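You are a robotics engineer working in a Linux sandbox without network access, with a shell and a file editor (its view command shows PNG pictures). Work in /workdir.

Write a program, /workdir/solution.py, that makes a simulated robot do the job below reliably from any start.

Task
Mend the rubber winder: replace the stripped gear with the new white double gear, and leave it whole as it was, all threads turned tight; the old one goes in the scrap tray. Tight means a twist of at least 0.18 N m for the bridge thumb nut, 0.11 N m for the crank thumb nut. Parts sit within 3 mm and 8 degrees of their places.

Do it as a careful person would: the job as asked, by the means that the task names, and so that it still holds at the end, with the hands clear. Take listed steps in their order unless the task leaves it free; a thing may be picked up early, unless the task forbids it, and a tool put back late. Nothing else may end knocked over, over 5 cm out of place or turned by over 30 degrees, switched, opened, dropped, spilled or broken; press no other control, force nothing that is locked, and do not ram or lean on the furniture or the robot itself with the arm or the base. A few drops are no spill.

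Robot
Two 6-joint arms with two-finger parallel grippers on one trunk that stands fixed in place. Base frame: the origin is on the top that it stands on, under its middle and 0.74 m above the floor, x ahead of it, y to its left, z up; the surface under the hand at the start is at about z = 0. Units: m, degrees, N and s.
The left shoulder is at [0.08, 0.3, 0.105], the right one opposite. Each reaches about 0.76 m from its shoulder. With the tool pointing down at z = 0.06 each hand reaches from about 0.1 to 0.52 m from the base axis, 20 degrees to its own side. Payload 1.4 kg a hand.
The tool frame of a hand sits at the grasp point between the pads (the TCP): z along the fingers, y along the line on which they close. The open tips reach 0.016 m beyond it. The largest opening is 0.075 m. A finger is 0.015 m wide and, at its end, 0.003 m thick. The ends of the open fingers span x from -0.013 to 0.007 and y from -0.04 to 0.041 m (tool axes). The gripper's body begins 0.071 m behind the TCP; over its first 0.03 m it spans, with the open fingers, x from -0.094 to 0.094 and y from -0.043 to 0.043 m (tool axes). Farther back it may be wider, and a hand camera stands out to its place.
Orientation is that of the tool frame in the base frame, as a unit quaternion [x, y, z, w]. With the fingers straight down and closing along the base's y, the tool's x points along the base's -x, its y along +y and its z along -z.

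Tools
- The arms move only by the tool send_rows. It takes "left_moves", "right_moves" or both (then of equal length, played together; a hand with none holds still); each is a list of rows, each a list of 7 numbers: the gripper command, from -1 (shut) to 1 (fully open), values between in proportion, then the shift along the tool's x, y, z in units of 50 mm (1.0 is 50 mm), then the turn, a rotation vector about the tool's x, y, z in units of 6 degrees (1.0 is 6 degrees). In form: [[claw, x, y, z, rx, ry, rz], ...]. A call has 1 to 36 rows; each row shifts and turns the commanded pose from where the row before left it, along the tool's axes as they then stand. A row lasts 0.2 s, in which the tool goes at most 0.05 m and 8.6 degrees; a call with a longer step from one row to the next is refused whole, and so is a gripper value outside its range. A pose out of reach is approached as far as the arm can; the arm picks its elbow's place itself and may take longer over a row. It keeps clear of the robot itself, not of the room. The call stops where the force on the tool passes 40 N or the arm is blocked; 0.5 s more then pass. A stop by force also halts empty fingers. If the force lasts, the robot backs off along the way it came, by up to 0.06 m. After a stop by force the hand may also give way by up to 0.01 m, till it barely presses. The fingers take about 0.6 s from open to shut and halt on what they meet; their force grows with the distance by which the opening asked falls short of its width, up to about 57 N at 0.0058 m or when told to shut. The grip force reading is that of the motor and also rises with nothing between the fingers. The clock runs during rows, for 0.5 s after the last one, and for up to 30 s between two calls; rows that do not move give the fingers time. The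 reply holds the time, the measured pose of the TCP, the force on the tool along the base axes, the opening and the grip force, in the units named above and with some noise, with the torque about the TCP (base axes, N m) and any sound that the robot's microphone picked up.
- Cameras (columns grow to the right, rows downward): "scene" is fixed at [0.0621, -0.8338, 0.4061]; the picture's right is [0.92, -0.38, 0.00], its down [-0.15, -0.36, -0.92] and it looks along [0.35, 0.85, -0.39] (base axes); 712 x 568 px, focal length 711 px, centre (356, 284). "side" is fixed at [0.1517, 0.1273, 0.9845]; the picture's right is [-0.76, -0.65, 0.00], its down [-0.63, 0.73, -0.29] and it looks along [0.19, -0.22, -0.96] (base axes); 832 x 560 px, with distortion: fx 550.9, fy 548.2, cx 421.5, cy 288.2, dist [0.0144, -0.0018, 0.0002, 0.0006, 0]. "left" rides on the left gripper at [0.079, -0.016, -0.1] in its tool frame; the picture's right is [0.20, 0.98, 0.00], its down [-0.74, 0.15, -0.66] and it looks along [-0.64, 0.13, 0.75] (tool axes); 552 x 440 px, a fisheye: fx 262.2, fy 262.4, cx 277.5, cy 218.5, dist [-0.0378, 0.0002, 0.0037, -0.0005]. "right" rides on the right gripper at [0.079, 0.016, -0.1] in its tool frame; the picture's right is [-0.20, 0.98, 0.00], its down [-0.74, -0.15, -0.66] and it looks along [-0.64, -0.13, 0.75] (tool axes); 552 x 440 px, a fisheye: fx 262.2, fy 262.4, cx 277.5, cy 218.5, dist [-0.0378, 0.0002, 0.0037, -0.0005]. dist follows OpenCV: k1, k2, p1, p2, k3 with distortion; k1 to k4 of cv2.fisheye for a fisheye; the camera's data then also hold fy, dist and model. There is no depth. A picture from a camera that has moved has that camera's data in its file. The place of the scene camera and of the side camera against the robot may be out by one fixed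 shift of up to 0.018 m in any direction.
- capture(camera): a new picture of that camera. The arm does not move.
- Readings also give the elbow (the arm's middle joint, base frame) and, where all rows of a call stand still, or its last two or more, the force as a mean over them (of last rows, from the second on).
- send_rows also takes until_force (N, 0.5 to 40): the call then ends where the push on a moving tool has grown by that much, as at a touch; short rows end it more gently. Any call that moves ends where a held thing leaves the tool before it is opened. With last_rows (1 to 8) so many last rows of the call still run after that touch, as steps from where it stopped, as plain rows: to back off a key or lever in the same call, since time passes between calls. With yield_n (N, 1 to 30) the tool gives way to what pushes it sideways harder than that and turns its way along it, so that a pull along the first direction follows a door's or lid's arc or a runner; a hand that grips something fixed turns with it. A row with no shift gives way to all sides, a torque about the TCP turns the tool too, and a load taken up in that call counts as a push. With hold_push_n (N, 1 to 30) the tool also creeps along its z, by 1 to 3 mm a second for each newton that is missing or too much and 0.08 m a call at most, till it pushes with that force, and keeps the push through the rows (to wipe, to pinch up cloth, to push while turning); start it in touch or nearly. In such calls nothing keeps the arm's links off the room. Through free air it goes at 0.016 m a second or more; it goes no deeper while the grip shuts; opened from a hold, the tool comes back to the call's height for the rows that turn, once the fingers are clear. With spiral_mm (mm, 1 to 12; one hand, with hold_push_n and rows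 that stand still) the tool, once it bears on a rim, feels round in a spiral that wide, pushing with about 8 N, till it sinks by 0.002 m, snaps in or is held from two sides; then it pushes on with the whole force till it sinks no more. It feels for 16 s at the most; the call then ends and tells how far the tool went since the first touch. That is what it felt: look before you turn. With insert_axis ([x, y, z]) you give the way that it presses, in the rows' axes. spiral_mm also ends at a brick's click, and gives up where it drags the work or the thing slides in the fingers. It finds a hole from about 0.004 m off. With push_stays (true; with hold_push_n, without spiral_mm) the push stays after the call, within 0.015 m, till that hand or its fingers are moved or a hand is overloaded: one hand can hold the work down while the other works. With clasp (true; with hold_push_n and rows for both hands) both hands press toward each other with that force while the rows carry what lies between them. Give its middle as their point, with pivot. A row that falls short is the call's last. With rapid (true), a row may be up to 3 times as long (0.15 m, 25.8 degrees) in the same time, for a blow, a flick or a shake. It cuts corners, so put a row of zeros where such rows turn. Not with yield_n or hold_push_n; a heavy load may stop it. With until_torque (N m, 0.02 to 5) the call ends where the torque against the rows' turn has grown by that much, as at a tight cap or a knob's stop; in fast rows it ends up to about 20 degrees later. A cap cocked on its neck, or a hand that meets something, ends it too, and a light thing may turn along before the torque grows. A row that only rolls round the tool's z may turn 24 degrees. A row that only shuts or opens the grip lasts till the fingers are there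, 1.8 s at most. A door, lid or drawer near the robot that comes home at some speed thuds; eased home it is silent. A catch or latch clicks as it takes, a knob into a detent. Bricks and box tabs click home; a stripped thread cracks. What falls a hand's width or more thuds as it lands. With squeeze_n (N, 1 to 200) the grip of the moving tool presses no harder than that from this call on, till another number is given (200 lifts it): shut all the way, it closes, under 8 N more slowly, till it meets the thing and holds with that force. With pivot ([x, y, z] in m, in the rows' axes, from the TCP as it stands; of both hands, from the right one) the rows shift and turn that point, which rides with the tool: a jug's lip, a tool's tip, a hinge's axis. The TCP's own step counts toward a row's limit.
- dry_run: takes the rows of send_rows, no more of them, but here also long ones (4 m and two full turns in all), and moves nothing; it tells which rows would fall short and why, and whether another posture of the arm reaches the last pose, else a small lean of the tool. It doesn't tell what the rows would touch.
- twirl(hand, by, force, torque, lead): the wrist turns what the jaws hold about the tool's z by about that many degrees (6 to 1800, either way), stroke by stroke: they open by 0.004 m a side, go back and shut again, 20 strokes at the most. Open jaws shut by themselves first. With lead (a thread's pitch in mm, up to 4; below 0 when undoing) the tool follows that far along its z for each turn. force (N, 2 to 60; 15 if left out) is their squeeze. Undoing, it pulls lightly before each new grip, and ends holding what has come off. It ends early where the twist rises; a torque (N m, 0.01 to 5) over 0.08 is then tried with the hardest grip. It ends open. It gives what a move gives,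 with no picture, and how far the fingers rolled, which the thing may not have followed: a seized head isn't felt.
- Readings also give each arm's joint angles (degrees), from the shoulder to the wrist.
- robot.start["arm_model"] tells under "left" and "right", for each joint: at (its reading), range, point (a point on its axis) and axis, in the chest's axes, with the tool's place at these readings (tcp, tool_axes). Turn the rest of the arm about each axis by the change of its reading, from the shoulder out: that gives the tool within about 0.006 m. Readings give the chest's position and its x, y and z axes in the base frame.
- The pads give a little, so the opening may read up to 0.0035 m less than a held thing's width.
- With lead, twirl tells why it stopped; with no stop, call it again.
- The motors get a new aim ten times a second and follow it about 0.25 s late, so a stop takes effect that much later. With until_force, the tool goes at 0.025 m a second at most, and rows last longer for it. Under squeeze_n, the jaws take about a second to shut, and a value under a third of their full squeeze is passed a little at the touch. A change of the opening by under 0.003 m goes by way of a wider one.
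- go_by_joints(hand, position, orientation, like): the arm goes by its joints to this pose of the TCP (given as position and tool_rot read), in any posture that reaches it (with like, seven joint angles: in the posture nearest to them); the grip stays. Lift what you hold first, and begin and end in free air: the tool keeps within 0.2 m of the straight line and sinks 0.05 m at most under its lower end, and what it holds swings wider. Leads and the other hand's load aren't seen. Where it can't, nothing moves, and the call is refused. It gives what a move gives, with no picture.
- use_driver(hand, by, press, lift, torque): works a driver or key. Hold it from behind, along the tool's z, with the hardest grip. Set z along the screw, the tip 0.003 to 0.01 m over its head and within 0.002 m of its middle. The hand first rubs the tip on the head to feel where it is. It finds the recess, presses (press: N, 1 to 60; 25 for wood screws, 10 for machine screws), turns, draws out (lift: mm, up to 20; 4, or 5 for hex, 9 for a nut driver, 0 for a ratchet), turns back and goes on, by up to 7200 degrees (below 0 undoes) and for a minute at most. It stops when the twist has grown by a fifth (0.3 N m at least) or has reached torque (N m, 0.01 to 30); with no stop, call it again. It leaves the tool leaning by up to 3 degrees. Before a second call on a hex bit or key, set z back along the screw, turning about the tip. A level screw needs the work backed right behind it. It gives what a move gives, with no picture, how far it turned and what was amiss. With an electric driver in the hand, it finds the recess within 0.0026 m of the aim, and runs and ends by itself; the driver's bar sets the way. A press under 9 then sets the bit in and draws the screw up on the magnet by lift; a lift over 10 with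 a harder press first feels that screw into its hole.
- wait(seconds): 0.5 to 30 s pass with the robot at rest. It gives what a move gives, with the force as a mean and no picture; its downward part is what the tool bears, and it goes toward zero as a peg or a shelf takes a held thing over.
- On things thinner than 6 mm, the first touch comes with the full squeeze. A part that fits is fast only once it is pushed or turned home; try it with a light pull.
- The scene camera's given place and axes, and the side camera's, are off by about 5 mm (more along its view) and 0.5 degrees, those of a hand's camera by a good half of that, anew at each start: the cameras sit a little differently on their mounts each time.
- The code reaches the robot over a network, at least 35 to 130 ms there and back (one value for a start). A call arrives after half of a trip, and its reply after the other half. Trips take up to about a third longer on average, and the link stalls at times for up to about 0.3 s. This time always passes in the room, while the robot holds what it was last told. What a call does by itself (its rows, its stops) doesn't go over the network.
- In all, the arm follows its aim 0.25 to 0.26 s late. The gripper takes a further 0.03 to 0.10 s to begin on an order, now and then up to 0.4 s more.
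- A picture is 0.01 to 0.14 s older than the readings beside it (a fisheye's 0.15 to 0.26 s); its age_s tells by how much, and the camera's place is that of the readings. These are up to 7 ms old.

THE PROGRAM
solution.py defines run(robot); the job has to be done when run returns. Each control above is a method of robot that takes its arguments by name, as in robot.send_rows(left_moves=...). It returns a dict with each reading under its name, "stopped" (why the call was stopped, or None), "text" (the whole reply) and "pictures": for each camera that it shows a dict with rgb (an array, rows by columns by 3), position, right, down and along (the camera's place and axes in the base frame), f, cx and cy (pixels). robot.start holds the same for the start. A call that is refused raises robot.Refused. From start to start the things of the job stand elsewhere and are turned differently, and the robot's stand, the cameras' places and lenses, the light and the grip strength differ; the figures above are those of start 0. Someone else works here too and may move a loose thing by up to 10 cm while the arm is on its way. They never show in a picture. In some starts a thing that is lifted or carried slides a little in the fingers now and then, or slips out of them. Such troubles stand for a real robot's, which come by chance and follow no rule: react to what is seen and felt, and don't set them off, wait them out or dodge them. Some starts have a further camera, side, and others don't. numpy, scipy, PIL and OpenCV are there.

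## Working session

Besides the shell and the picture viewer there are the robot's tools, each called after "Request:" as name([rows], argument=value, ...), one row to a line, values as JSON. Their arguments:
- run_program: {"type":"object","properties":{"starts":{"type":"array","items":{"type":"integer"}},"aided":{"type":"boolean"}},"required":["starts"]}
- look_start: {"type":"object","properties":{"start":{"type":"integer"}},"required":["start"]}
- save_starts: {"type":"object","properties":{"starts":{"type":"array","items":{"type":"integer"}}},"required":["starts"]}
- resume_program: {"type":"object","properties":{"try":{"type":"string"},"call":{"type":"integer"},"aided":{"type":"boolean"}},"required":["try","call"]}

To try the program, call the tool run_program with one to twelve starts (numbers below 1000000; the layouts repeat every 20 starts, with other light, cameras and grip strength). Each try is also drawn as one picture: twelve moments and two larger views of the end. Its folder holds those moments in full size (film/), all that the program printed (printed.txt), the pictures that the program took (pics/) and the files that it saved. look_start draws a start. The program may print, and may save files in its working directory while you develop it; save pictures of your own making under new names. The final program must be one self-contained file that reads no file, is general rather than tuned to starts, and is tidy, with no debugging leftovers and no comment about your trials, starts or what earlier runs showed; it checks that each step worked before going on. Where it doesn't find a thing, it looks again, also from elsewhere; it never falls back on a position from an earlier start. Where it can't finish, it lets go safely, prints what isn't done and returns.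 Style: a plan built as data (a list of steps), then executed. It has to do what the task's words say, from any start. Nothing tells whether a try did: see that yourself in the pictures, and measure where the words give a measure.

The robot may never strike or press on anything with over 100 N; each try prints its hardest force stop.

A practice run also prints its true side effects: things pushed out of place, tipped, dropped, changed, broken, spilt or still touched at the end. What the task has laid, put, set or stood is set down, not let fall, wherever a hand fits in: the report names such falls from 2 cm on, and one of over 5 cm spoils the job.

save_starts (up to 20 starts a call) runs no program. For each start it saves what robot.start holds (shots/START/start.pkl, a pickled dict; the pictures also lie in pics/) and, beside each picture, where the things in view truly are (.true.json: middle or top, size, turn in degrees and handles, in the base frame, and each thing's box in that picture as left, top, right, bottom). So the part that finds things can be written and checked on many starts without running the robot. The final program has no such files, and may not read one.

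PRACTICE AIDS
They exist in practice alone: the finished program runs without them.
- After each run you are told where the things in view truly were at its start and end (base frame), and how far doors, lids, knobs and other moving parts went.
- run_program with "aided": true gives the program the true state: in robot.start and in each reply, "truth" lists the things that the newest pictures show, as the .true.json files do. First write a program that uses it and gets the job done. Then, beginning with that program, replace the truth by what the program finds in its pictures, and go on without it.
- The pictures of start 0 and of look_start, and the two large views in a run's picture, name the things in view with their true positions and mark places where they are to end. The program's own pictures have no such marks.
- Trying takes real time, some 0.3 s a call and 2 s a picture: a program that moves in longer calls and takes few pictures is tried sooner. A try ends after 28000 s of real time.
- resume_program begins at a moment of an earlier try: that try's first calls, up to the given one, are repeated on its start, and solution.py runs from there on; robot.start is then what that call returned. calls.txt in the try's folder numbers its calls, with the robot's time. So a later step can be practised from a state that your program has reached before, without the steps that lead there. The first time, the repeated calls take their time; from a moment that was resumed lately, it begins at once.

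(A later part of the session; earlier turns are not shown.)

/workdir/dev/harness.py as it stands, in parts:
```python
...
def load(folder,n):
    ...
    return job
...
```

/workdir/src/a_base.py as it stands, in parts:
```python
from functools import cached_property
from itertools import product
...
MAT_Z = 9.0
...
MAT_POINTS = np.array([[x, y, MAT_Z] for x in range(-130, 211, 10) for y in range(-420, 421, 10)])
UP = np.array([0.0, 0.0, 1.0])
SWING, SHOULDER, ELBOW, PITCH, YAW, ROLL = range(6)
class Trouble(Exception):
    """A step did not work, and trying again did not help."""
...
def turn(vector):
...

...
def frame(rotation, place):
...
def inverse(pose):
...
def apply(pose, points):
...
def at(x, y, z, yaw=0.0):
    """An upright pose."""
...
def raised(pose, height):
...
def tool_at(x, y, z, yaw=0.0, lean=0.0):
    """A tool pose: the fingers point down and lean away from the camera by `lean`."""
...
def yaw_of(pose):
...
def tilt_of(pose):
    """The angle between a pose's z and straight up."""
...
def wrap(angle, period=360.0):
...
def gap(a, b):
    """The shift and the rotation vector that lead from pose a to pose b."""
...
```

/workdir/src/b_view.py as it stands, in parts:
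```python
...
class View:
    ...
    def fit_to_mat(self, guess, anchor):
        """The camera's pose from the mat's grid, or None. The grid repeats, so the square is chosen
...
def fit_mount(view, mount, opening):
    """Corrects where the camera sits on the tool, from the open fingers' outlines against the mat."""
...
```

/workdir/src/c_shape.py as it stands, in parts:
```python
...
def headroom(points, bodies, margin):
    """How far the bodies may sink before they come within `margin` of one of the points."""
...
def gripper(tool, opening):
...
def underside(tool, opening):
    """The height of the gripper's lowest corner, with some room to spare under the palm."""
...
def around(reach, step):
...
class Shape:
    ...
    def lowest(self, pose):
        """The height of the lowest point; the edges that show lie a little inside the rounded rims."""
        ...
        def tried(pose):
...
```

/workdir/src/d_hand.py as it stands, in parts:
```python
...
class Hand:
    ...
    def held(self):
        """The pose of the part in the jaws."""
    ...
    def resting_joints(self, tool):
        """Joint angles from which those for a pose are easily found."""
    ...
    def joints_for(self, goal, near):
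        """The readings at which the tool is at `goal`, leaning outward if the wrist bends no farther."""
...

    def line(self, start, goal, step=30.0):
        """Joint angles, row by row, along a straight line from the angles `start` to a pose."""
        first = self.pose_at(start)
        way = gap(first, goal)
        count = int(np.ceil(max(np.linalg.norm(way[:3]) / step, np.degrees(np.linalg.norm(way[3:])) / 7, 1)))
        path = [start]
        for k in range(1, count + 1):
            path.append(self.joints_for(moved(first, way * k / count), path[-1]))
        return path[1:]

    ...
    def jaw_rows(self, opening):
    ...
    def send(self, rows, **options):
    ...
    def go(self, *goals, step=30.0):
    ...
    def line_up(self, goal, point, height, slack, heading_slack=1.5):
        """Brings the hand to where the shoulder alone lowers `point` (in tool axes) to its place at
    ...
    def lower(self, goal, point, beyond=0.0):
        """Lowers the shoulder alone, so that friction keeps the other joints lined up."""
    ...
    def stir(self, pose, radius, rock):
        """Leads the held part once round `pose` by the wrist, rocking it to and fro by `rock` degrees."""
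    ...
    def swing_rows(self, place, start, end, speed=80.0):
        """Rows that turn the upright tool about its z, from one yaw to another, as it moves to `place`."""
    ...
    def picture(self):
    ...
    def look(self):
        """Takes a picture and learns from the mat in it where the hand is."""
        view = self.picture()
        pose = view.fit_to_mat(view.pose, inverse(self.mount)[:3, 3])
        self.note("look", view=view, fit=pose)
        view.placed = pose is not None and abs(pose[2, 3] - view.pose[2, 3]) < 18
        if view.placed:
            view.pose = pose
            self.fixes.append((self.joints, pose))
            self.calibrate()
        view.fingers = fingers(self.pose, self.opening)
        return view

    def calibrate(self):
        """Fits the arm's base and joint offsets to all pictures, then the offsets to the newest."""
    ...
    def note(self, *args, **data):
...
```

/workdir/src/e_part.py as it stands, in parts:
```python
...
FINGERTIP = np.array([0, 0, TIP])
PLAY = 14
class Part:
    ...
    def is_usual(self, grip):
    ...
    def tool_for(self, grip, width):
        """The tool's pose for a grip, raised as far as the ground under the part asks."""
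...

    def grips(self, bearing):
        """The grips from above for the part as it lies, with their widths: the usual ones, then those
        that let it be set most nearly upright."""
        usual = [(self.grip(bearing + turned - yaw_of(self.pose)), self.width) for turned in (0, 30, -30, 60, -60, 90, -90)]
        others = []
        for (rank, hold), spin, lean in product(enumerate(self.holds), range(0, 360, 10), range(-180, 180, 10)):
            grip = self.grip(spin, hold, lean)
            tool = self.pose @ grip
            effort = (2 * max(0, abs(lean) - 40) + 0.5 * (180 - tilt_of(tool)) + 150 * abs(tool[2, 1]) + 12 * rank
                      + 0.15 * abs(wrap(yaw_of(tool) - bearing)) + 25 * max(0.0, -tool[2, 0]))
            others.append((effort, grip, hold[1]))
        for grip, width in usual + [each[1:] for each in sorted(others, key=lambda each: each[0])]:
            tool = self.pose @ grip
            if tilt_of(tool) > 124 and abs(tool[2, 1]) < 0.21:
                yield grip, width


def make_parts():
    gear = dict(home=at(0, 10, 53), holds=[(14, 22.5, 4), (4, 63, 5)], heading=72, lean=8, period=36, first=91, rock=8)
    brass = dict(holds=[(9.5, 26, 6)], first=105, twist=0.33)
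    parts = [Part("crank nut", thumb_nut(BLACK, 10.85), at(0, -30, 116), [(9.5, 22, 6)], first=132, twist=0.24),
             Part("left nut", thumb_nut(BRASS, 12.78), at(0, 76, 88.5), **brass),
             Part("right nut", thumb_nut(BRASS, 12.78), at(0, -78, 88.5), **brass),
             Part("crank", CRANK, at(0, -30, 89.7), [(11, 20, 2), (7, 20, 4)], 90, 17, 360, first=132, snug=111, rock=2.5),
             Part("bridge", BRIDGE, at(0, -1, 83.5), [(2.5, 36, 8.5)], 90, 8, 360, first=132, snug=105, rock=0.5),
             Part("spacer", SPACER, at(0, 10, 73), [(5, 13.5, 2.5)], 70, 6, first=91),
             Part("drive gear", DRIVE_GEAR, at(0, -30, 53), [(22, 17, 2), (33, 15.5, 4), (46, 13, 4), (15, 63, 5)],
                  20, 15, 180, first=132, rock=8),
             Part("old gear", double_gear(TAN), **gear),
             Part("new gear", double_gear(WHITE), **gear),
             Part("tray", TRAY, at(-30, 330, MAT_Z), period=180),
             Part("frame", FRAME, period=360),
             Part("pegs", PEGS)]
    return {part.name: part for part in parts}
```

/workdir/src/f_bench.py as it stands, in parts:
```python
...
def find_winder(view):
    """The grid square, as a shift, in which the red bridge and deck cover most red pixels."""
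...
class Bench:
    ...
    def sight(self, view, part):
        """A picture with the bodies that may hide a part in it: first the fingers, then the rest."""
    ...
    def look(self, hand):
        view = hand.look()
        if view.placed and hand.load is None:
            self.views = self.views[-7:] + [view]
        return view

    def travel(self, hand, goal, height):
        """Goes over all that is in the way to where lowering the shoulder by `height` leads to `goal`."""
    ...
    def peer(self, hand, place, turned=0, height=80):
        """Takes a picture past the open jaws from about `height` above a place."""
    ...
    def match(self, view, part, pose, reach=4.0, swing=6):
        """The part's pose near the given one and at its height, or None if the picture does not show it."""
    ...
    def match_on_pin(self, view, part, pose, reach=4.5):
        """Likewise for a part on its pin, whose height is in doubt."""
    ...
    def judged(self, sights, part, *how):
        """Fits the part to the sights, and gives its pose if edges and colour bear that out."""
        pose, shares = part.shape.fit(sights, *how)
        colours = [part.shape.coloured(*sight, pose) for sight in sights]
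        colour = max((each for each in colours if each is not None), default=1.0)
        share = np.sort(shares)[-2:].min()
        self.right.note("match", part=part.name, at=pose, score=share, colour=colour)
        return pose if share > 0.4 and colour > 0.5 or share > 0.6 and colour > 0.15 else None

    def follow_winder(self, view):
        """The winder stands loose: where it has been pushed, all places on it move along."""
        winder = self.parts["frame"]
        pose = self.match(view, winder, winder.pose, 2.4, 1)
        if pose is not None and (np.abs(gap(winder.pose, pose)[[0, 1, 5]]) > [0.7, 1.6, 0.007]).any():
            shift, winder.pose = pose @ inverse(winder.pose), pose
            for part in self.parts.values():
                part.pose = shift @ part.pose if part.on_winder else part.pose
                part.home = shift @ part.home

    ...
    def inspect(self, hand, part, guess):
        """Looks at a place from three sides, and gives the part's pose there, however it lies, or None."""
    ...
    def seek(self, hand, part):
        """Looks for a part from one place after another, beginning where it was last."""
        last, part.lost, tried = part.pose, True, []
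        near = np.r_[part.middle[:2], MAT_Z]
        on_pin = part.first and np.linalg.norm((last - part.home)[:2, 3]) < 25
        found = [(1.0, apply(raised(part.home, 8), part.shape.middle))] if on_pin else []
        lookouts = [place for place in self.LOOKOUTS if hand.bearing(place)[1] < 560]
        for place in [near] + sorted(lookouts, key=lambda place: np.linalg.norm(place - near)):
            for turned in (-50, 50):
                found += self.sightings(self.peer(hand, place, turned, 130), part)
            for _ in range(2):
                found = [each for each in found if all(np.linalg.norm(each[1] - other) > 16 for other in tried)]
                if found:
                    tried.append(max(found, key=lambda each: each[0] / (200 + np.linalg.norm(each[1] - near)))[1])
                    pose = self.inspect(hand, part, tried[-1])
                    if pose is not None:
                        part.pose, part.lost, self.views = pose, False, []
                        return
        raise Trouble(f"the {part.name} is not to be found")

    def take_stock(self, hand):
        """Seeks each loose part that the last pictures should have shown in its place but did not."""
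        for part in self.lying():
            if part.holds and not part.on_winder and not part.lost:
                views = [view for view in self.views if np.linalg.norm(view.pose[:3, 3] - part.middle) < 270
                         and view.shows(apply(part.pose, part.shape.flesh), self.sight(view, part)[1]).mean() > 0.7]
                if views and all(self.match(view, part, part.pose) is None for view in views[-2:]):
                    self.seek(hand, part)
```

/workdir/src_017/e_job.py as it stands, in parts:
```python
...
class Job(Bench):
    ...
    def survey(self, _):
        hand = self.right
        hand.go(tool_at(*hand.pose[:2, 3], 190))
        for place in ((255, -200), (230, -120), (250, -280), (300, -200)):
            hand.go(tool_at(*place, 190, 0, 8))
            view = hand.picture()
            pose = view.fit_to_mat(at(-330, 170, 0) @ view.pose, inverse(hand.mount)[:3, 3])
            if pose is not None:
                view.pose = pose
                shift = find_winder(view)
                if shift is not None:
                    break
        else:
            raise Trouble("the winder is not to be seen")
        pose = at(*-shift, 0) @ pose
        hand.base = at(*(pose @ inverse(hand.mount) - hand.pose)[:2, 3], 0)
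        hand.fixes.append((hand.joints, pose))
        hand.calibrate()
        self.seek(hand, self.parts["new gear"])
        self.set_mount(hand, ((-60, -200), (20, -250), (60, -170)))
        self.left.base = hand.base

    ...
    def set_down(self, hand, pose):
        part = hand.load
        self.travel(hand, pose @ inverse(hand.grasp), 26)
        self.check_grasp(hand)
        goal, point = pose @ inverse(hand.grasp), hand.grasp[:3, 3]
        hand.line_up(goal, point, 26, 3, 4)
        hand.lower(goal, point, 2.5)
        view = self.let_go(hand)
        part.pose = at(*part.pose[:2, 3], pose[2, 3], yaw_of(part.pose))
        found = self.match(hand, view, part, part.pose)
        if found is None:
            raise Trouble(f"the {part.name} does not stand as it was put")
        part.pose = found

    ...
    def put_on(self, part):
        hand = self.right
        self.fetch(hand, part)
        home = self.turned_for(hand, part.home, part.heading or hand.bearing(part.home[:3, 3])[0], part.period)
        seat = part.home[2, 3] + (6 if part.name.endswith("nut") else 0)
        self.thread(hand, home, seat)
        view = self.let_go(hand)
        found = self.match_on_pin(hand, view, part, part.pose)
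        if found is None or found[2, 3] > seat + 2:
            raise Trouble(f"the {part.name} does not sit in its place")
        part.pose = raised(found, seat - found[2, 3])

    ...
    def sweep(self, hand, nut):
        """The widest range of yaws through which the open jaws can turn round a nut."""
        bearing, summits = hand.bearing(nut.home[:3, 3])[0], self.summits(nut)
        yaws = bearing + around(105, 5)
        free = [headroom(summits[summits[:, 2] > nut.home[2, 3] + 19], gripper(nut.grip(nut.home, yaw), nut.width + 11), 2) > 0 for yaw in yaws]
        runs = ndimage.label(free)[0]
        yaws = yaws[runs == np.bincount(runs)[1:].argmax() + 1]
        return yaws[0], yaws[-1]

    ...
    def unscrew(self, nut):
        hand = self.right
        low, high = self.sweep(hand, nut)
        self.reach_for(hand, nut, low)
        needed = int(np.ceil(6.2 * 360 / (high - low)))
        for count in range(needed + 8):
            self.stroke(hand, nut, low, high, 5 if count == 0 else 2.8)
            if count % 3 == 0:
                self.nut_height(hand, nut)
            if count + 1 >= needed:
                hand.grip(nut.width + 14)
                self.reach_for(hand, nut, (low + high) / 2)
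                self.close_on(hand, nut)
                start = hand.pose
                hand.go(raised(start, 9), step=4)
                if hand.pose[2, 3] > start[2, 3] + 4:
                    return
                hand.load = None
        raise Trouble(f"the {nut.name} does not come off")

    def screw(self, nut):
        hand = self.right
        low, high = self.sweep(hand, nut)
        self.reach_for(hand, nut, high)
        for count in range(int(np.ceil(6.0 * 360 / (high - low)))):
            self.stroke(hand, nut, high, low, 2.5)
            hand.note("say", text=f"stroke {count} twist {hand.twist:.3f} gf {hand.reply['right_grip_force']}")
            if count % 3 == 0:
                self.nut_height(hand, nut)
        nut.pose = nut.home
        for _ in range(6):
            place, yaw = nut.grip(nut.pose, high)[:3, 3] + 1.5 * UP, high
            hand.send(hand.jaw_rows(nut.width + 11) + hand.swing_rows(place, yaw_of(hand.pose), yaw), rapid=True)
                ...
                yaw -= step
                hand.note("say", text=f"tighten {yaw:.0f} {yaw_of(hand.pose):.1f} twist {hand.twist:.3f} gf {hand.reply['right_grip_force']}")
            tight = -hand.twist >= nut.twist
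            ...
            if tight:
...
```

```bash
cd /workdir; python - <<'E'
s=open('src/e_part.py').read()
old=s[s.index('    def grips(self'):s.index('def make_parts')]
new='''    def grips(self, bearing):
        """The grips for the part as it lies, each with its hold: the usual ones, then those that let
        it be set most nearly upright."""
        for turned in (0, 30, -30, 60, -60, 90, -90):
            yield self.grip(bearing + turned - yaw_of(self.pose)), self.holds[0]
        others = []
        for (rank, hold), spin, lean in product(enumerate(self.holds), range(0, 360, 10), range(-180, 180, 10)):
            grip = self.grip(spin, hold, lean)
            tool = self.pose @ grip
            effort = (2 * max(0, abs(lean) - 40) + 0.5 * (180 - tilt_of(tool)) + 150 * abs(tool[2, 1]) + 12 * rank
                      + 0.15 * abs(wrap(yaw_of(tool) - bearing)) + 25 * max(0.0, -tool[2, 0]))
            others.append((effort, grip, hold))
        yield from (each[1:] for each in sorted(others, key=lambda each: each[0]))


'''
open('src/e_part.py','w').write(s.replace(old,new))
s=open('src/f_bench.py').read()
s=s.replace('''        if view.placed and hand.load is None:
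            self.views = self.views[-7:] + [view]
        return view
''','''        if view.placed:
            self.views = self.views[-7:] + [view]
            if np.linalg.norm(hand.pose[:2, 3]) < 110:
                self.follow_winder(view)
        return view
''')
s=s.replace('''        self.right.note("match", part=part.name, at=pose, score=share, colour=colour)
''','''        self.right.note("match", part=part.name, at=pose, score=share, colour=colour)
''')
s=s.replace('''            shift, winder.pose = pose @ inverse(winder.pose), pose
''','''            shift, winder.pose = pose @ inverse(winder.pose), pose
            self.right.note("say", text=f"WINDER {pose[:2, 3]} {yaw_of(pose):.2f}")
''')
s=s.replace('''                if views and all(self.match(view, part, part.pose) is None for view in views[-2:]):
''','''                if views and all(self.match(view, part, part.pose) is None for view in views[-2:]):
                    self.right.note("say", text=f"MISSING {part.name}")
''')
s=s.replace('''                    pose = self.inspect(hand, part, tried[-1])
''','''                    self.right.note("say", text=f"INSPECT {part.name} {tried[-1]} of {[(round(m, 2), *p.round()) for m, p in sorted(found, key=lambda e: -e[0])[:4]]}".replace("np.float64", ""))
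                    pose = self.inspect(hand, part, tried[-1])
''')
open('src/f_bench.py','w').write(s)
s=open('src/d_hand.py').read()
s=s.replace('''    def line(self, start''','''    def reaches(self, tool):
        """Whether the hand can take a pose with its wrist not at its limit."""
        try:
            return self.joints_for(tool, self.resting_joints(tool))[PITCH] < self.chain.high[PITCH] - np.radians(4)
        except Trouble:
            return False

    def line(self, start''')
open('src/d_hand.py','w').write(s)
E
cat > src/g_handling.py <<'E'

# ---------------------------------------------------------------- handling things

class Handling(Bench):
    """Picking up, setting down and sliding onto pins."""
    HOVER = 16

    def __init__(self, robot):
        super().__init__(robot)
        self.reserved = []

    def grip_for(self, hand, part):
        """The handiest grip that the arm reaches and that touches nothing, with the part's width there."""
        bearing, obstacles = hand.bearing(part.middle)[0], self.obstacles(part)
        grip = part.grip((part.heading or bearing) - yaw_of(part.pose))
        if part.on_winder and abs(wrap(yaw_of(part.pose @ grip) - bearing)) < 110:
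            return grip, part.width
        own = apply(part.pose, part.shape.rims)
        for margin in (4, 1):
            for grip, (_, width, depth) in part.grips(bearing):
                tool = part.pose @ grip
                if tilt_of(tool) > 124 and abs(tool[2, 1]) < 0.21:
                    lifted = part.tool_for(grip, width)
                    bodies = gripper(lifted, width + PLAY)
                    if ((lifted - tool)[2, 3] < depth + 1 and headroom(own, bodies, 0.3) > 0
                            and hand.reaches(lifted) and headroom(obstacles, bodies, margin) > 0):
                        return grip, width
        raise Trouble(f"the {part.name} cannot be gripped where it lies")

    def reach_for(self, hand, part, grip, width):
        """Brings the open jaws round a part."""
        hand.width = width
        hand.jaw_rows(width + PLAY)
        self.travel(hand, part.tool_for(grip, width), self.HOVER)
        for _ in range(4):
            view = self.look(hand)
            pose = self.match(view, part, part.pose, *((1.6, 3 * max(2, part.rock)) if part.on_winder else ()))
            if pose is None:
                part.lost = True
                raise Trouble(f"the {part.name} is not where it was")
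            part.pose = pose
            if hand.line_up(part.tool_for(grip, width), FINGERTIP, self.HOVER, 1.2):
                break
        hand.lower(part.tool_for(grip, width), FINGERTIP, 0.7)

    def close_on(self, hand, part):
        hand.grip()
        if not -4.5 < hand.opening - hand.width < 2.5:
            part.lost = True
            raise Trouble(f"the jaws missed the {part.name}")
        view, across = hand.look(), hand.pose[:3, 1]
        pose = at(*across * (across @ (hand.pose - part.pose)[:3, 3])) @ part.pose
        part.pose, shares = part.shape.fit([self.sight(view, part)], pose, at(*pose[:3, 3], yaw_of(hand.pose)),
                                           [0.7, 0.3, 0, 0.5, 0.7, 2 * bool(part.period)], [1.6, 0, 0, 0, 0, 0])
        hand.note("match", part=part.name, at=part.pose, score=shares[0], colour=None)
        hand.load, hand.grasp = part, inverse(hand.pose) @ part.pose

    def check_grasp(self, hand):
        """Looks at the held part, and follows it if it has slid or swung between the pads."""
        part, view = hand.load, hand.look()
        how = [(view, view.fingers)], hand.held, at(*apply(hand.pose, [0, 0, 8]), yaw_of(hand.pose))
        part.pose, (best,) = part.shape.fit(*how, [0.2, 0.2, 0, 0.3, 0.4, 0.5 * bool(part.period)])
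        kept, kept_share = part.pose, best
        for reaches, enough in (([5, 0, 10, 0, 6, 0], 0.88), ([2.4, 0, 2.4, 0, 35, 0], 0.55)):
            if best < enough:
                pose, (share,) = part.shape.fit(*how, [1.5, 0.3, 2, 0.7, 5, bool(part.period)], reaches)
                if share > max(best + 0.1, 0.35):
                    part.pose, best = pose, share
        hand.note("grasp", part=part.name, was=hand.held, kept=kept, slid=part.pose, scores=(kept_share, best))
        hand.grasp = inverse(hand.pose) @ part.pose
        return view

    def lift(self, hand):
        part, start = hand.load, hand.pose
        clear = part.first + 4 if part.on_winder else part.pose[2, 3] + 16
        for extra in (5, 12, 20):
            hand.go(raised(start, max(0, clear - (start @ hand.grasp)[2, 3]) + extra), step=6)
            self.check_grasp(hand)
            if part.pose[2, 3] > clear:
                return
        raise Trouble(f"the {part.name} does not come free")

    def fetch(self, hand, part):
        """Ends with the part in the usual grip, clear of what it stood on. One that has gone astray
        is sought, and one that has fallen over is first stood up."""
        for _ in range(5):
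            if hand.load is not part:
                if part.lost:
                    self.seek(hand, part)
                self.reach_for(hand, part, *self.grip_for(hand, part))
                self.close_on(hand, part)
            self.lift(hand)
            if hand.width == part.width and part.is_usual(inverse(hand.grasp)):
                return
            self.stand_up(hand)
        raise Trouble(f"the {part.name} cannot be stood up")

    def stand_up(self, hand):
        """Sets the held part on the mat as nearly upright as the hand can lean."""
        part, tool = hand.load, inverse(hand.grasp)
        axis = np.cross(tool[:3, 2], -UP)
        for lean in range(60, 0, -5):
            excess = np.radians(max(0, 180 - tilt_of(tool) - lean))
            attitude = frame(turn(axis * excess / (np.linalg.norm(axis) + 1e-9)), [0, 0, 0])
            if underside(attitude @ tool, hand.opening) > min(part.shape.lowest(attitude), tool[2, 3] - TIP) - 2:
                break
        hand.note("say", text=f"STAND UP lean {lean} rel {180 - tilt_of(tool):.0f} left {tilt_of(attitude):.0f}")
        self.set_down(hand, self.free_spot(hand, part, hand.grasp, attitude))

    def free_spot(self, hand, part, grasp, attitude=np.eye(4), other_hands=()):
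        """The nearest place on the mat where the part can be set down and picked up again."""
        obstacles = np.vstack([self.obstacles(part), *self.reserved])
        places = [place for place in sorted(MAT_POINTS, key=lambda place: np.linalg.norm(place[:2] - hand.pose[:2, 3]))
                  if all(200 < each.bearing(place)[1] < 400 for each in (hand, *other_hands))]
        for margin, turned, place in product((24, 12), (0, 45, -45, 90, -90), places):
            bearing = hand.bearing(place)[0]
            pose = at(*place, bearing + turned - yaw_of(attitude @ inverse(grasp))) @ attitude
            pose = raised(pose, MAT_Z - part.shape.lowest(pose))
            rims, tool = apply(pose, part.shape.rims), pose @ inverse(grasp)
            if (abs(wrap(part.heading + yaw_of(pose) - bearing, part.period or 1)) < 100
                    and rims[:, 0].min() > -135 and np.abs(rims[:, 1]).max() < 420
                    and headroom(obstacles, part.shape.bodies(pose), margin) > 0
                    and headroom(obstacles, gripper(tool, hand.width + PLAY), 12) > 0 and hand.reaches(tool)):
                return pose
        raise Trouble(f"there is no room for the {part.name}")

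    def turned_for(self, hand, pose, yaw, period=0):
        """The pose turned about its z, by whole periods, to bring the holding tool nearest to `yaw`."""
        turned = wrap(yaw - yaw_of(pose @ inverse(hand.grasp)))
        return pose @ at(0, 0, 0, turned - wrap(turned, period) if period else turned)

    def let_go(self, hand):
        """Opens the jaws, lifts them off and looks at how the part stands."""
        hand.load.pose, hand.load, self.views = hand.held, None, []
        hand.grip(hand.width + 12)
        hand.go(raised(hand.pose, self.HOVER + 6), step=6)
        return self.look(hand)

    def set_down(self, hand, pose):
        """Lowers the held part till it bears, and lets go. If it does not stay so, it counts as lost."""
        part = hand.load
        self.travel(hand, pose @ inverse(hand.grasp), 26)
        self.check_grasp(hand)
        goal, point = pose @ inverse(hand.grasp), apply(hand.grasp, part.shape.middle)
        goal = raised(goal, max(0.0, MAT_Z - underside(goal, hand.opening)))
        hand.line_up(goal, point, 26, 3, 4)
        hand.lower(goal, point, 4)
        hand.note("seat", part=part.name, off=gap(pose, hand.held))
        if (apply(hand.pose, point) - apply(goal, point))[2] > 5.5:
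            self.reserved.append(apply(pose, part.shape.rims))
            raise Trouble(f"something is in the way of the {part.name}")
        view = self.let_go(hand)
        found = self.match(view, part, at(*part.pose[:2, 3], pose[2, 3], yaw_of(part.pose))) if tilt_of(pose) < 20 else None
        part.pose, part.lost = (part.pose, True) if found is None else (found, False)

    def work_down(self, hand, aim, height, radii):
        """Stirs the held part round `aim`, in one circle after another, till it is below `height`."""
        for radius in radii:
            hand.note("probe", part=hand.load.name, off=gap(aim, hand.held))
            if hand.held[2, 3] < height:
                break
            hand.stir(aim, radius, hand.load.rock)
        return hand.held[2, 3] < height

    def thread(self, hand, seat, first, snug):
        """Brings the held part over a pin that ends at the height `first` and fits closely from `snug`
        on, and slides it down to the pose `seat`."""
        part = hand.load
        entry, height = raised(seat, snug - seat[2, 3]), first - snug + 9
        self.travel(hand, entry @ inverse(hand.grasp), height)
        for _ in range(5):
            self.check_grasp(hand)
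            goal, point = entry @ inverse(hand.grasp), hand.grasp[:3, 3]
            if hand.line_up(goal, point, height, 0.55, 0.5 if part.shape is BRIDGE else 1.5):
                break
        hand.lower(goal, point, 7)
        self.check_grasp(hand)
        if self.work_down(hand, raised(entry, -7), snug - 3, (0.7, 1.2, 0.7, 1.8, 2.4, 3.0)):
            hand.go(raised(seat, -2) @ inverse(hand.grasp), step=4)
            self.work_down(hand, raised(seat, -3), seat[2, 3] + 2, (0.5, 0.5, 1.0))
        view = self.check_grasp(hand)
        if part.pose[2, 3] > snug - 3:
            self.follow_winder(view)
            raise Trouble(f"the {part.name} does not go onto its pin")

E
cat > src/h_job.py <<'E'

# ---------------------------------------------------------------- the job

class Job(Handling):
    """The steps of the plan. Each one raises Trouble unless it has seen or felt that it worked,
    and may then be begun again."""
    THREAD = 6.0

    def __init__(self, robot):
        super().__init__(robot)
        self.trestles = None

    def survey(self, part):
        """Finds the winder on the mat's grid, where the camera sits on the hand, and a loose part."""
        hand = self.right
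        if not hand.fixes:
            self.find_origin(hand)
            self.set_mount(hand, ((-60, -200), (20, -250), (60, -170)))
        self.seek(hand, part)

    def find_origin(self, hand):
        hand.go(tool_at(*hand.pose[:2, 3], 190))
        for place in ((255, -200), (230, -120), (250, -280), (300, -200)):
            hand.go(tool_at(*place, 190, 0, 8))
            view = hand.picture()
            view.pose = view.fit_to_mat(at(-330, 170, 0) @ view.pose, inverse(hand.mount)[:3, 3])
            shift = None if view.pose is None else find_winder(view)
            if shift is not None:
                pose = at(*-shift, 0) @ view.pose
                hand.base = at(*(pose @ inverse(hand.mount) - hand.pose)[:2, 3], 0)
                hand.fixes.append((hand.joints, pose))
                hand.calibrate()
                self.left.base = hand.base
                return
        raise Trouble("the winder is not to be seen")

    def set_mount(self, hand, places):
        shifts = []
        for place in places:
            self.travel(hand, tool_at(*place, 90, hand.bearing(np.array(place))[0]), 0)
            shifts.append(fit_mount(hand.look(), hand.mount, hand.opening)[0][:3, 3])
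        hand.mount = frame(hand.mount[:3, :3], np.median(shifts, 0))
        hand.calibrate()

    def put_aside(self, hand, pose):
        part = hand.load
        self.set_down(hand, pose)
        if part.lost:
            raise Trouble(f"the {part.name} does not stand as it was put")

    def park(self, part):
        """Sets a part on the mat; the old gear where the left hand reaches it too."""
        hand = self.right
        self.fetch(hand, part)
        other_hands = [self.left] if part.name == "old gear" else []
        self.put_aside(hand, self.free_spot(hand, part, hand.grasp, other_hands=other_hands))

    def trestle_for(self, nut):
        """The place on the mat where a bridge nut is to carry one end of the bridge."""
        if self.trestles is None:
            bridge = self.parts["bridge"]
            self.trestles = self.free_spot(self.right, bridge, inverse(bridge.grip(0)))
            self.reserved.append(apply(raised(self.trestles, 14), BRIDGE.rims))
        return self.trestles @ at(0, 50 * np.sign(nut.home[1, 3]), 0)

    def make_trestle(self, nut):
        hand = self.right
        self.fetch(hand, nut)
        spot = self.trestle_for(nut)
        self.put_aside(hand, self.turned_for(hand, spot, hand.bearing(spot[:3, 3])[0]))

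    def park_on_trestles(self, part):
        """Lays the thin bridge on its nuts, where the jaws get a good hold of it again."""
        hand, nuts = self.right, [self.parts["left nut"], self.parts["right nut"]]
        for nut in nuts:
            if hand.load is not part and np.linalg.norm((nut.pose - self.trestle_for(nut))[:3, 3]) > 10:
                self.make_trestle(nut)
        self.fetch(hand, part)
        left, right = (nut.pose[:3, 3] for nut in nuts)
        self.put_aside(hand, at(*(left + right) / 2 + 14 * UP, np.degrees(np.arctan2(*(left - right)[:2] * [-1, 1]))))

    def park_on_peg(self, part):
        """Sets the crank, which cannot stand alone, on its rest."""
        hand, rest = self.right, at(-30, 170, MAT_Z)
        self.fetch(hand, part)
        self.thread(hand, rest, 21, 21)
        found = self.match(self.let_go(hand), part, rest, 3.2)
        if found is None:
            part.lost = True
            raise Trouble(f"the {part.name} is not on its rest")
        part.pose = found

    def put_on(self, part):
        """Slides a part down its pin to its place; a nut, to where its thread begins."""
        hand, gear = self.right, self.parts["drive gear"]
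        if part.shape is CRANK and hand.load is None:
            found = self.match(self.peer(hand, gear.middle, 0, 90), gear, gear.pose, 0.8, 24)
            gear.pose = gear.pose if found is None else found
        self.fetch(hand, part)
        seat = self.turned_for(hand, part.home, part.heading or hand.bearing(part.home[:3, 3])[0], part.period)
        seat = raised(seat, self.THREAD if part.twist else 0)
        key = wrap(yaw_of(gear.pose) - yaw_of(seat), 90) if part.shape is CRANK else 0
        self.thread(hand, seat @ at(0, 0, 0, key), part.first, part.snug)
        if abs(key) > 2:
            hand.go(seat @ inverse(hand.grasp), step=4)
        view = self.let_go(hand)
        found = self.match_on_pin(view, part, raised(part.pose, (seat - part.pose)[2, 3]))
        if found is None or found[2, 3] > seat[2, 3] + 2:
            part.lost = True
            raise Trouble(f"the {part.name} does not sit in its place")
        part.pose = raised(found, (seat - found)[2, 3])

    def scrap(self, part):
        """The left hand lays a part in the tray."""
        hand, tray = self.left, self.parts["tray"]
        if not hand.fixes:
            self.withdraw(self.right)
            hand.go(tool_at(*hand.pose[:2, 3], 170), tool_at(-20, 330, 170, hand.bearing(np.array([-20, 330]))[0], 8))
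            hand.look()
            self.set_mount(hand, ((-60, 400), (40, 380), (40, 250)))
        if hand.load is None:
            self.find_tray(hand, self.peer(hand, tray.middle, 0, 130))
        self.fetch(hand, part)
        self.put_aside(hand, self.turned_for(hand, raised(tray.pose, 4), hand.bearing(tray.middle)[0]))
        self.find_tray(hand, self.peer(hand, tray.middle, 0, 130))
        if (np.abs(apply(inverse(tray.pose) @ part.pose, part.shape.rims)) > [46, 61, 30]).any():
            raise Trouble(f"the {part.name} is not in the tray")

    def find_tray(self, hand, view):
        tray = self.parts["tray"]
        found = self.match(view, tray, tray.pose, 6, 6)
        if found is None:
            self.seek(hand, tray)
        else:
            tray.pose = found

    def withdraw(self, hand):
        """Takes a hand clear of the work, to its own side."""
        place = hand.foot + at(0, 0, 0, 20 if hand is self.left else -20)[:3, 0] * 260
        self.travel(hand, tool_at(*place[:2], 150), 0)

    def stand_clear(self, _):
        for hand in (self.right, self.left):
            self.withdraw(hand)

    # ------------------------------------------------------------ nuts

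    def sweep(self, hand, nut):
        """The widest range of yaws through which the open jaws can turn round a nut."""
        obstacles = self.obstacles(nut)
        obstacles = obstacles[obstacles[:, 2] > nut.home[2, 3] + 19]
        yaws = hand.bearing(nut.home[:3, 3])[0] + around(105, 5)
        runs = ndimage.label([headroom(obstacles, gripper(at(*nut.home[:3, 3]) @ nut.grip(yaw), nut.width + 11), 2) > 0
                              for yaw in yaws])[0]
        yaws = yaws[runs == np.bincount(runs)[1:].argmax() + 1]
        return yaws[0], yaws[-1]

    def surround(self, hand, nut, yaw):
        self.reach_for(hand, nut, nut.grip(yaw - yaw_of(nut.pose)), nut.width)

    def swing_back(self, hand, nut, yaw):
        """Swings the open jaws round a nut to a yaw, and gives the tool's place for gripping it."""
        place = (nut.pose @ nut.grip(0))[:3, 3] + 1.5 * UP
        hand.send(hand.jaw_rows(nut.width + 11) + hand.swing_rows(place, yaw_of(hand.pose), yaw), rapid=True)
        return place

    def spin(self, hand, nut, start, end, turns, squeezes):
        """Turns a nut in strokes from one yaw to the other. `squeezes` are how much narrower than the nut
        the jaws are set in the first stroke and in the others."""
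        rise = (end - start) / 360
        for count in range(max(1, int(np.ceil(turns / abs(rise))))):
            place = self.swing_back(hand, nut, start)
            hand.send(hand.jaw_rows(nut.width - squeezes[count > 0]) + hand.swing_rows(place + rise * UP, start, end), rapid=True)
            nut.pose = raised(nut.pose, np.clip(rise, -self.height_of(nut), self.THREAD - self.height_of(nut)))
            hand.note("say", text=f"stroke {count} twist {hand.twist:.3f} gf {hand.reply['right_grip_force']}")
            if count % 3 == 0:
                hand.look()

    @staticmethod
    def height_of(nut):
        return (nut.pose - nut.home)[2, 3]

    def unscrew(self, nut):
        """Ends with the nut off its thread, in the hand."""
        hand = self.right
        if nut.lost:
            self.seek(hand, nut)
        if hand.load or not nut.on_winder:
            return
        low, high = self.sweep(hand, nut)
        self.surround(hand, nut, low)
        turns = self.THREAD + 0.2 - self.height_of(nut)
        for _ in range(8):
            self.spin(hand, nut, low, high, turns, (5, 2.8))
            hand.grip(nut.width + PLAY)
            self.surround(hand, nut, (low + high) / 2)
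            self.close_on(hand, nut)
            start = hand.pose
            hand.go(raised(start, 9), step=4)
            if hand.pose[2, 3] > start[2, 3] + 4:
                return
            hand.load, turns = None, 0.5
        raise Trouble(f"the {nut.name} does not come off")

    def screw(self, nut):
        """Runs a nut down with a light grip, then turns it on in small steps till the twist is reached."""
        hand = self.right
        if nut.lost:
            self.seek(hand, nut)
        if hand.load or not nut.on_winder:
            self.put_on(nut)
        low, high = self.sweep(hand, nut)
        self.surround(hand, nut, high)
        self.spin(hand, nut, high, low, self.height_of(nut), (2.5, 2.5))
        for _ in range(3):
            place, yaw, twist = self.swing_back(hand, nut, high), high, 0.0
            hand.grip(None, 100 * nut.twist)
            while yaw > low + 5 and twist < nut.twist:
                step = min(yaw - low, 3 if twist > 0.13 else 8)
                hand.send(hand.swing_rows(place, yaw, yaw - step, 30))
                yaw, twist = yaw - step, -hand.twist
                hand.note("say", text=f"tighten {yaw:.0f} {yaw_of(hand.pose):.1f} twist {hand.twist:.3f} gf {hand.reply['right_grip_force']}")
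            hand.grip(nut.width + 12, 200)
            if twist >= nut.twist:
                break
        hand.go(raised(hand.pose, self.HOVER + 6), step=6)
        found = self.match_on_pin(self.look(hand), nut, raised(nut.home, 2.5))
        if found is None or twist < nut.twist or (found - nut.home)[2, 3] > 2:
            nut.pose, nut.lost = (nut.pose, True) if found is None else (found, False)
            raise Trouble(f"the {nut.name} is not down and tight")

    # ------------------------------------------------------------ when things go wrong

    def attempt(self, step, part, tries=6):
        """Does a step, beginning it again after trouble. True if it worked."""
        hand = self.left if step is Job.scrap else self.right
        for _ in range(tries):
            try:
                if hand.fixes and hand.load is None:
                    self.take_stock(self.right if step is not Job.scrap else hand)
                step(self, part)
                return True
            except (Trouble, hand.robot.Refused) as trouble:
                print(f"Trouble: {trouble}.")
                hand.note("say", text=f"TROUBLE {trouble}")
                hand.aim = hand.reported
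                if hand.load is None:
                    with suppress(Trouble):
                        hand.grip(max(hand.opening, hand.width + PLAY), 200)
        return False

    def give_up(self):
        """Sets down what is held, and takes the hands clear."""
        for hand in (self.right, self.left):
            if hand.load:
                with suppress(Trouble):
                    self.lift(hand)
                    self.stand_up(hand)
            with suppress(Trouble):
                if hand.load:
                    self.let_go(hand)
                if hand.fixes:
                    self.withdraw(hand)


PLAN = [
    (Job.survey, "new gear"),
    (Job.unscrew, "crank nut"), (Job.park, "crank nut"),
    (Job.park_on_peg, "crank"),
    (Job.unscrew, "left nut"), (Job.make_trestle, "left nut"),
    (Job.unscrew, "right nut"), (Job.make_trestle, "right nut"),
    (Job.park_on_trestles, "bridge"),
    (Job.park, "spacer"),
    (Job.park, "drive gear"),
    (Job.park, "old gear"),
    (Job.put_on, "new gear"),
    (Job.put_on, "drive gear"),
    (Job.put_on, "spacer"),
    (Job.put_on, "bridge"),
    (Job.put_on, "right nut"), (Job.screw, "right nut"),
    (Job.put_on, "left nut"), (Job.screw, "left nut"),
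    (Job.put_on, "crank"),
    (Job.put_on, "crank nut"), (Job.screw, "crank nut"),
    (Job.scrap, "old gear"),
    (Job.stand_clear, "frame"),
]


def run(robot):
    job = Job(robot)
    for index, (step, name) in enumerate(PLAN):
        if not job.attempt(step, job.parts[name]):
            job.give_up()
            print("Not done:", "; ".join(f"{step.__name__.replace('_', ' ')}: {name}" for step, name in PLAN[index:]))
            return
    print("The winder is mended, and the stripped gear is in the scrap tray.")
E
sed -i 's/^from functools import cached_property/from contextlib import suppress\nfrom functools import cached_property/' src/a_base.py
cat src/[a-z]_*.py | wc -l; cd dev; python -c "import harness; print('ok')"
```

```text
1628
ok
```

```bash
cd /workdir; ls; wc -l src/*.py dev/*.py; ls runs | tail -30
```

```text
dev
pics
runs
shots
solution.py
src
src_017
start0
   147 src/a_base.py
   205 src/b_view.py
   254 src/c_shape.py
   262 src/d_hand.py
    80 src/e_part.py
   199 src/f_bench.py
   185 src/g_handling.py
   296 src/h_job.py
    44 dev/data.py
    52 dev/edge.py
    57 dev/explore.py
    92 dev/harness.py
    40 dev/kin.py
    15 dev/lg.py
     7 dev/m1.py
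    16 dev/m2.py
    18 dev/m3.py
     9 dev/mont.py
    32 dev/mot.py
    16 dev/orth.py
    11 dev/ov.py
    19 dev/plot.py
    69 dev/rings.py
     8 dev/show.py
    22 dev/slides.py
    15 dev/t1.py
    36 dev/t10.py
    16 dev/t11.py
     7 dev/t12.py
    17 dev/t13.py
     8 dev/t14.py
     6 dev/t15.py
     8 dev/t16.py
     9 dev/t17.py
    29 dev/t18.py
    16 dev/t19.py
    11 dev/t2.py
    17 dev/t20.py
    15 dev/t21.py
    11 dev/t22.py
    34 dev/t23.py
    20 dev/t24.py
    39 dev/t25.py
     8 dev/t26.py
    14 dev/t27.py
    10 dev/t28.py
    24 dev/t3.py
    10 dev/t4.py
    10 dev/t5.py
    23 dev/t6.py
    23 dev/t7.py
    12 dev/t8.py
    11 dev/t9.py
    13 dev/tg.py
    31 dev/views1.py
    75 dev/vis.py
  2733 total
004_start0
005_start1
005_start2
005_start3
006_start0
006_start3
006_start6
007_start0
008_start0
009_start0
010_start0
010_start3
011_start0
012_start0
013_start0
014_start0
015_start0
016_start0
016_start1
016_start14
016_start2
017_start14
017_start15
017_start2
017_start3
017_start4
017_start5
017_start6
017_start9
018_start4
```

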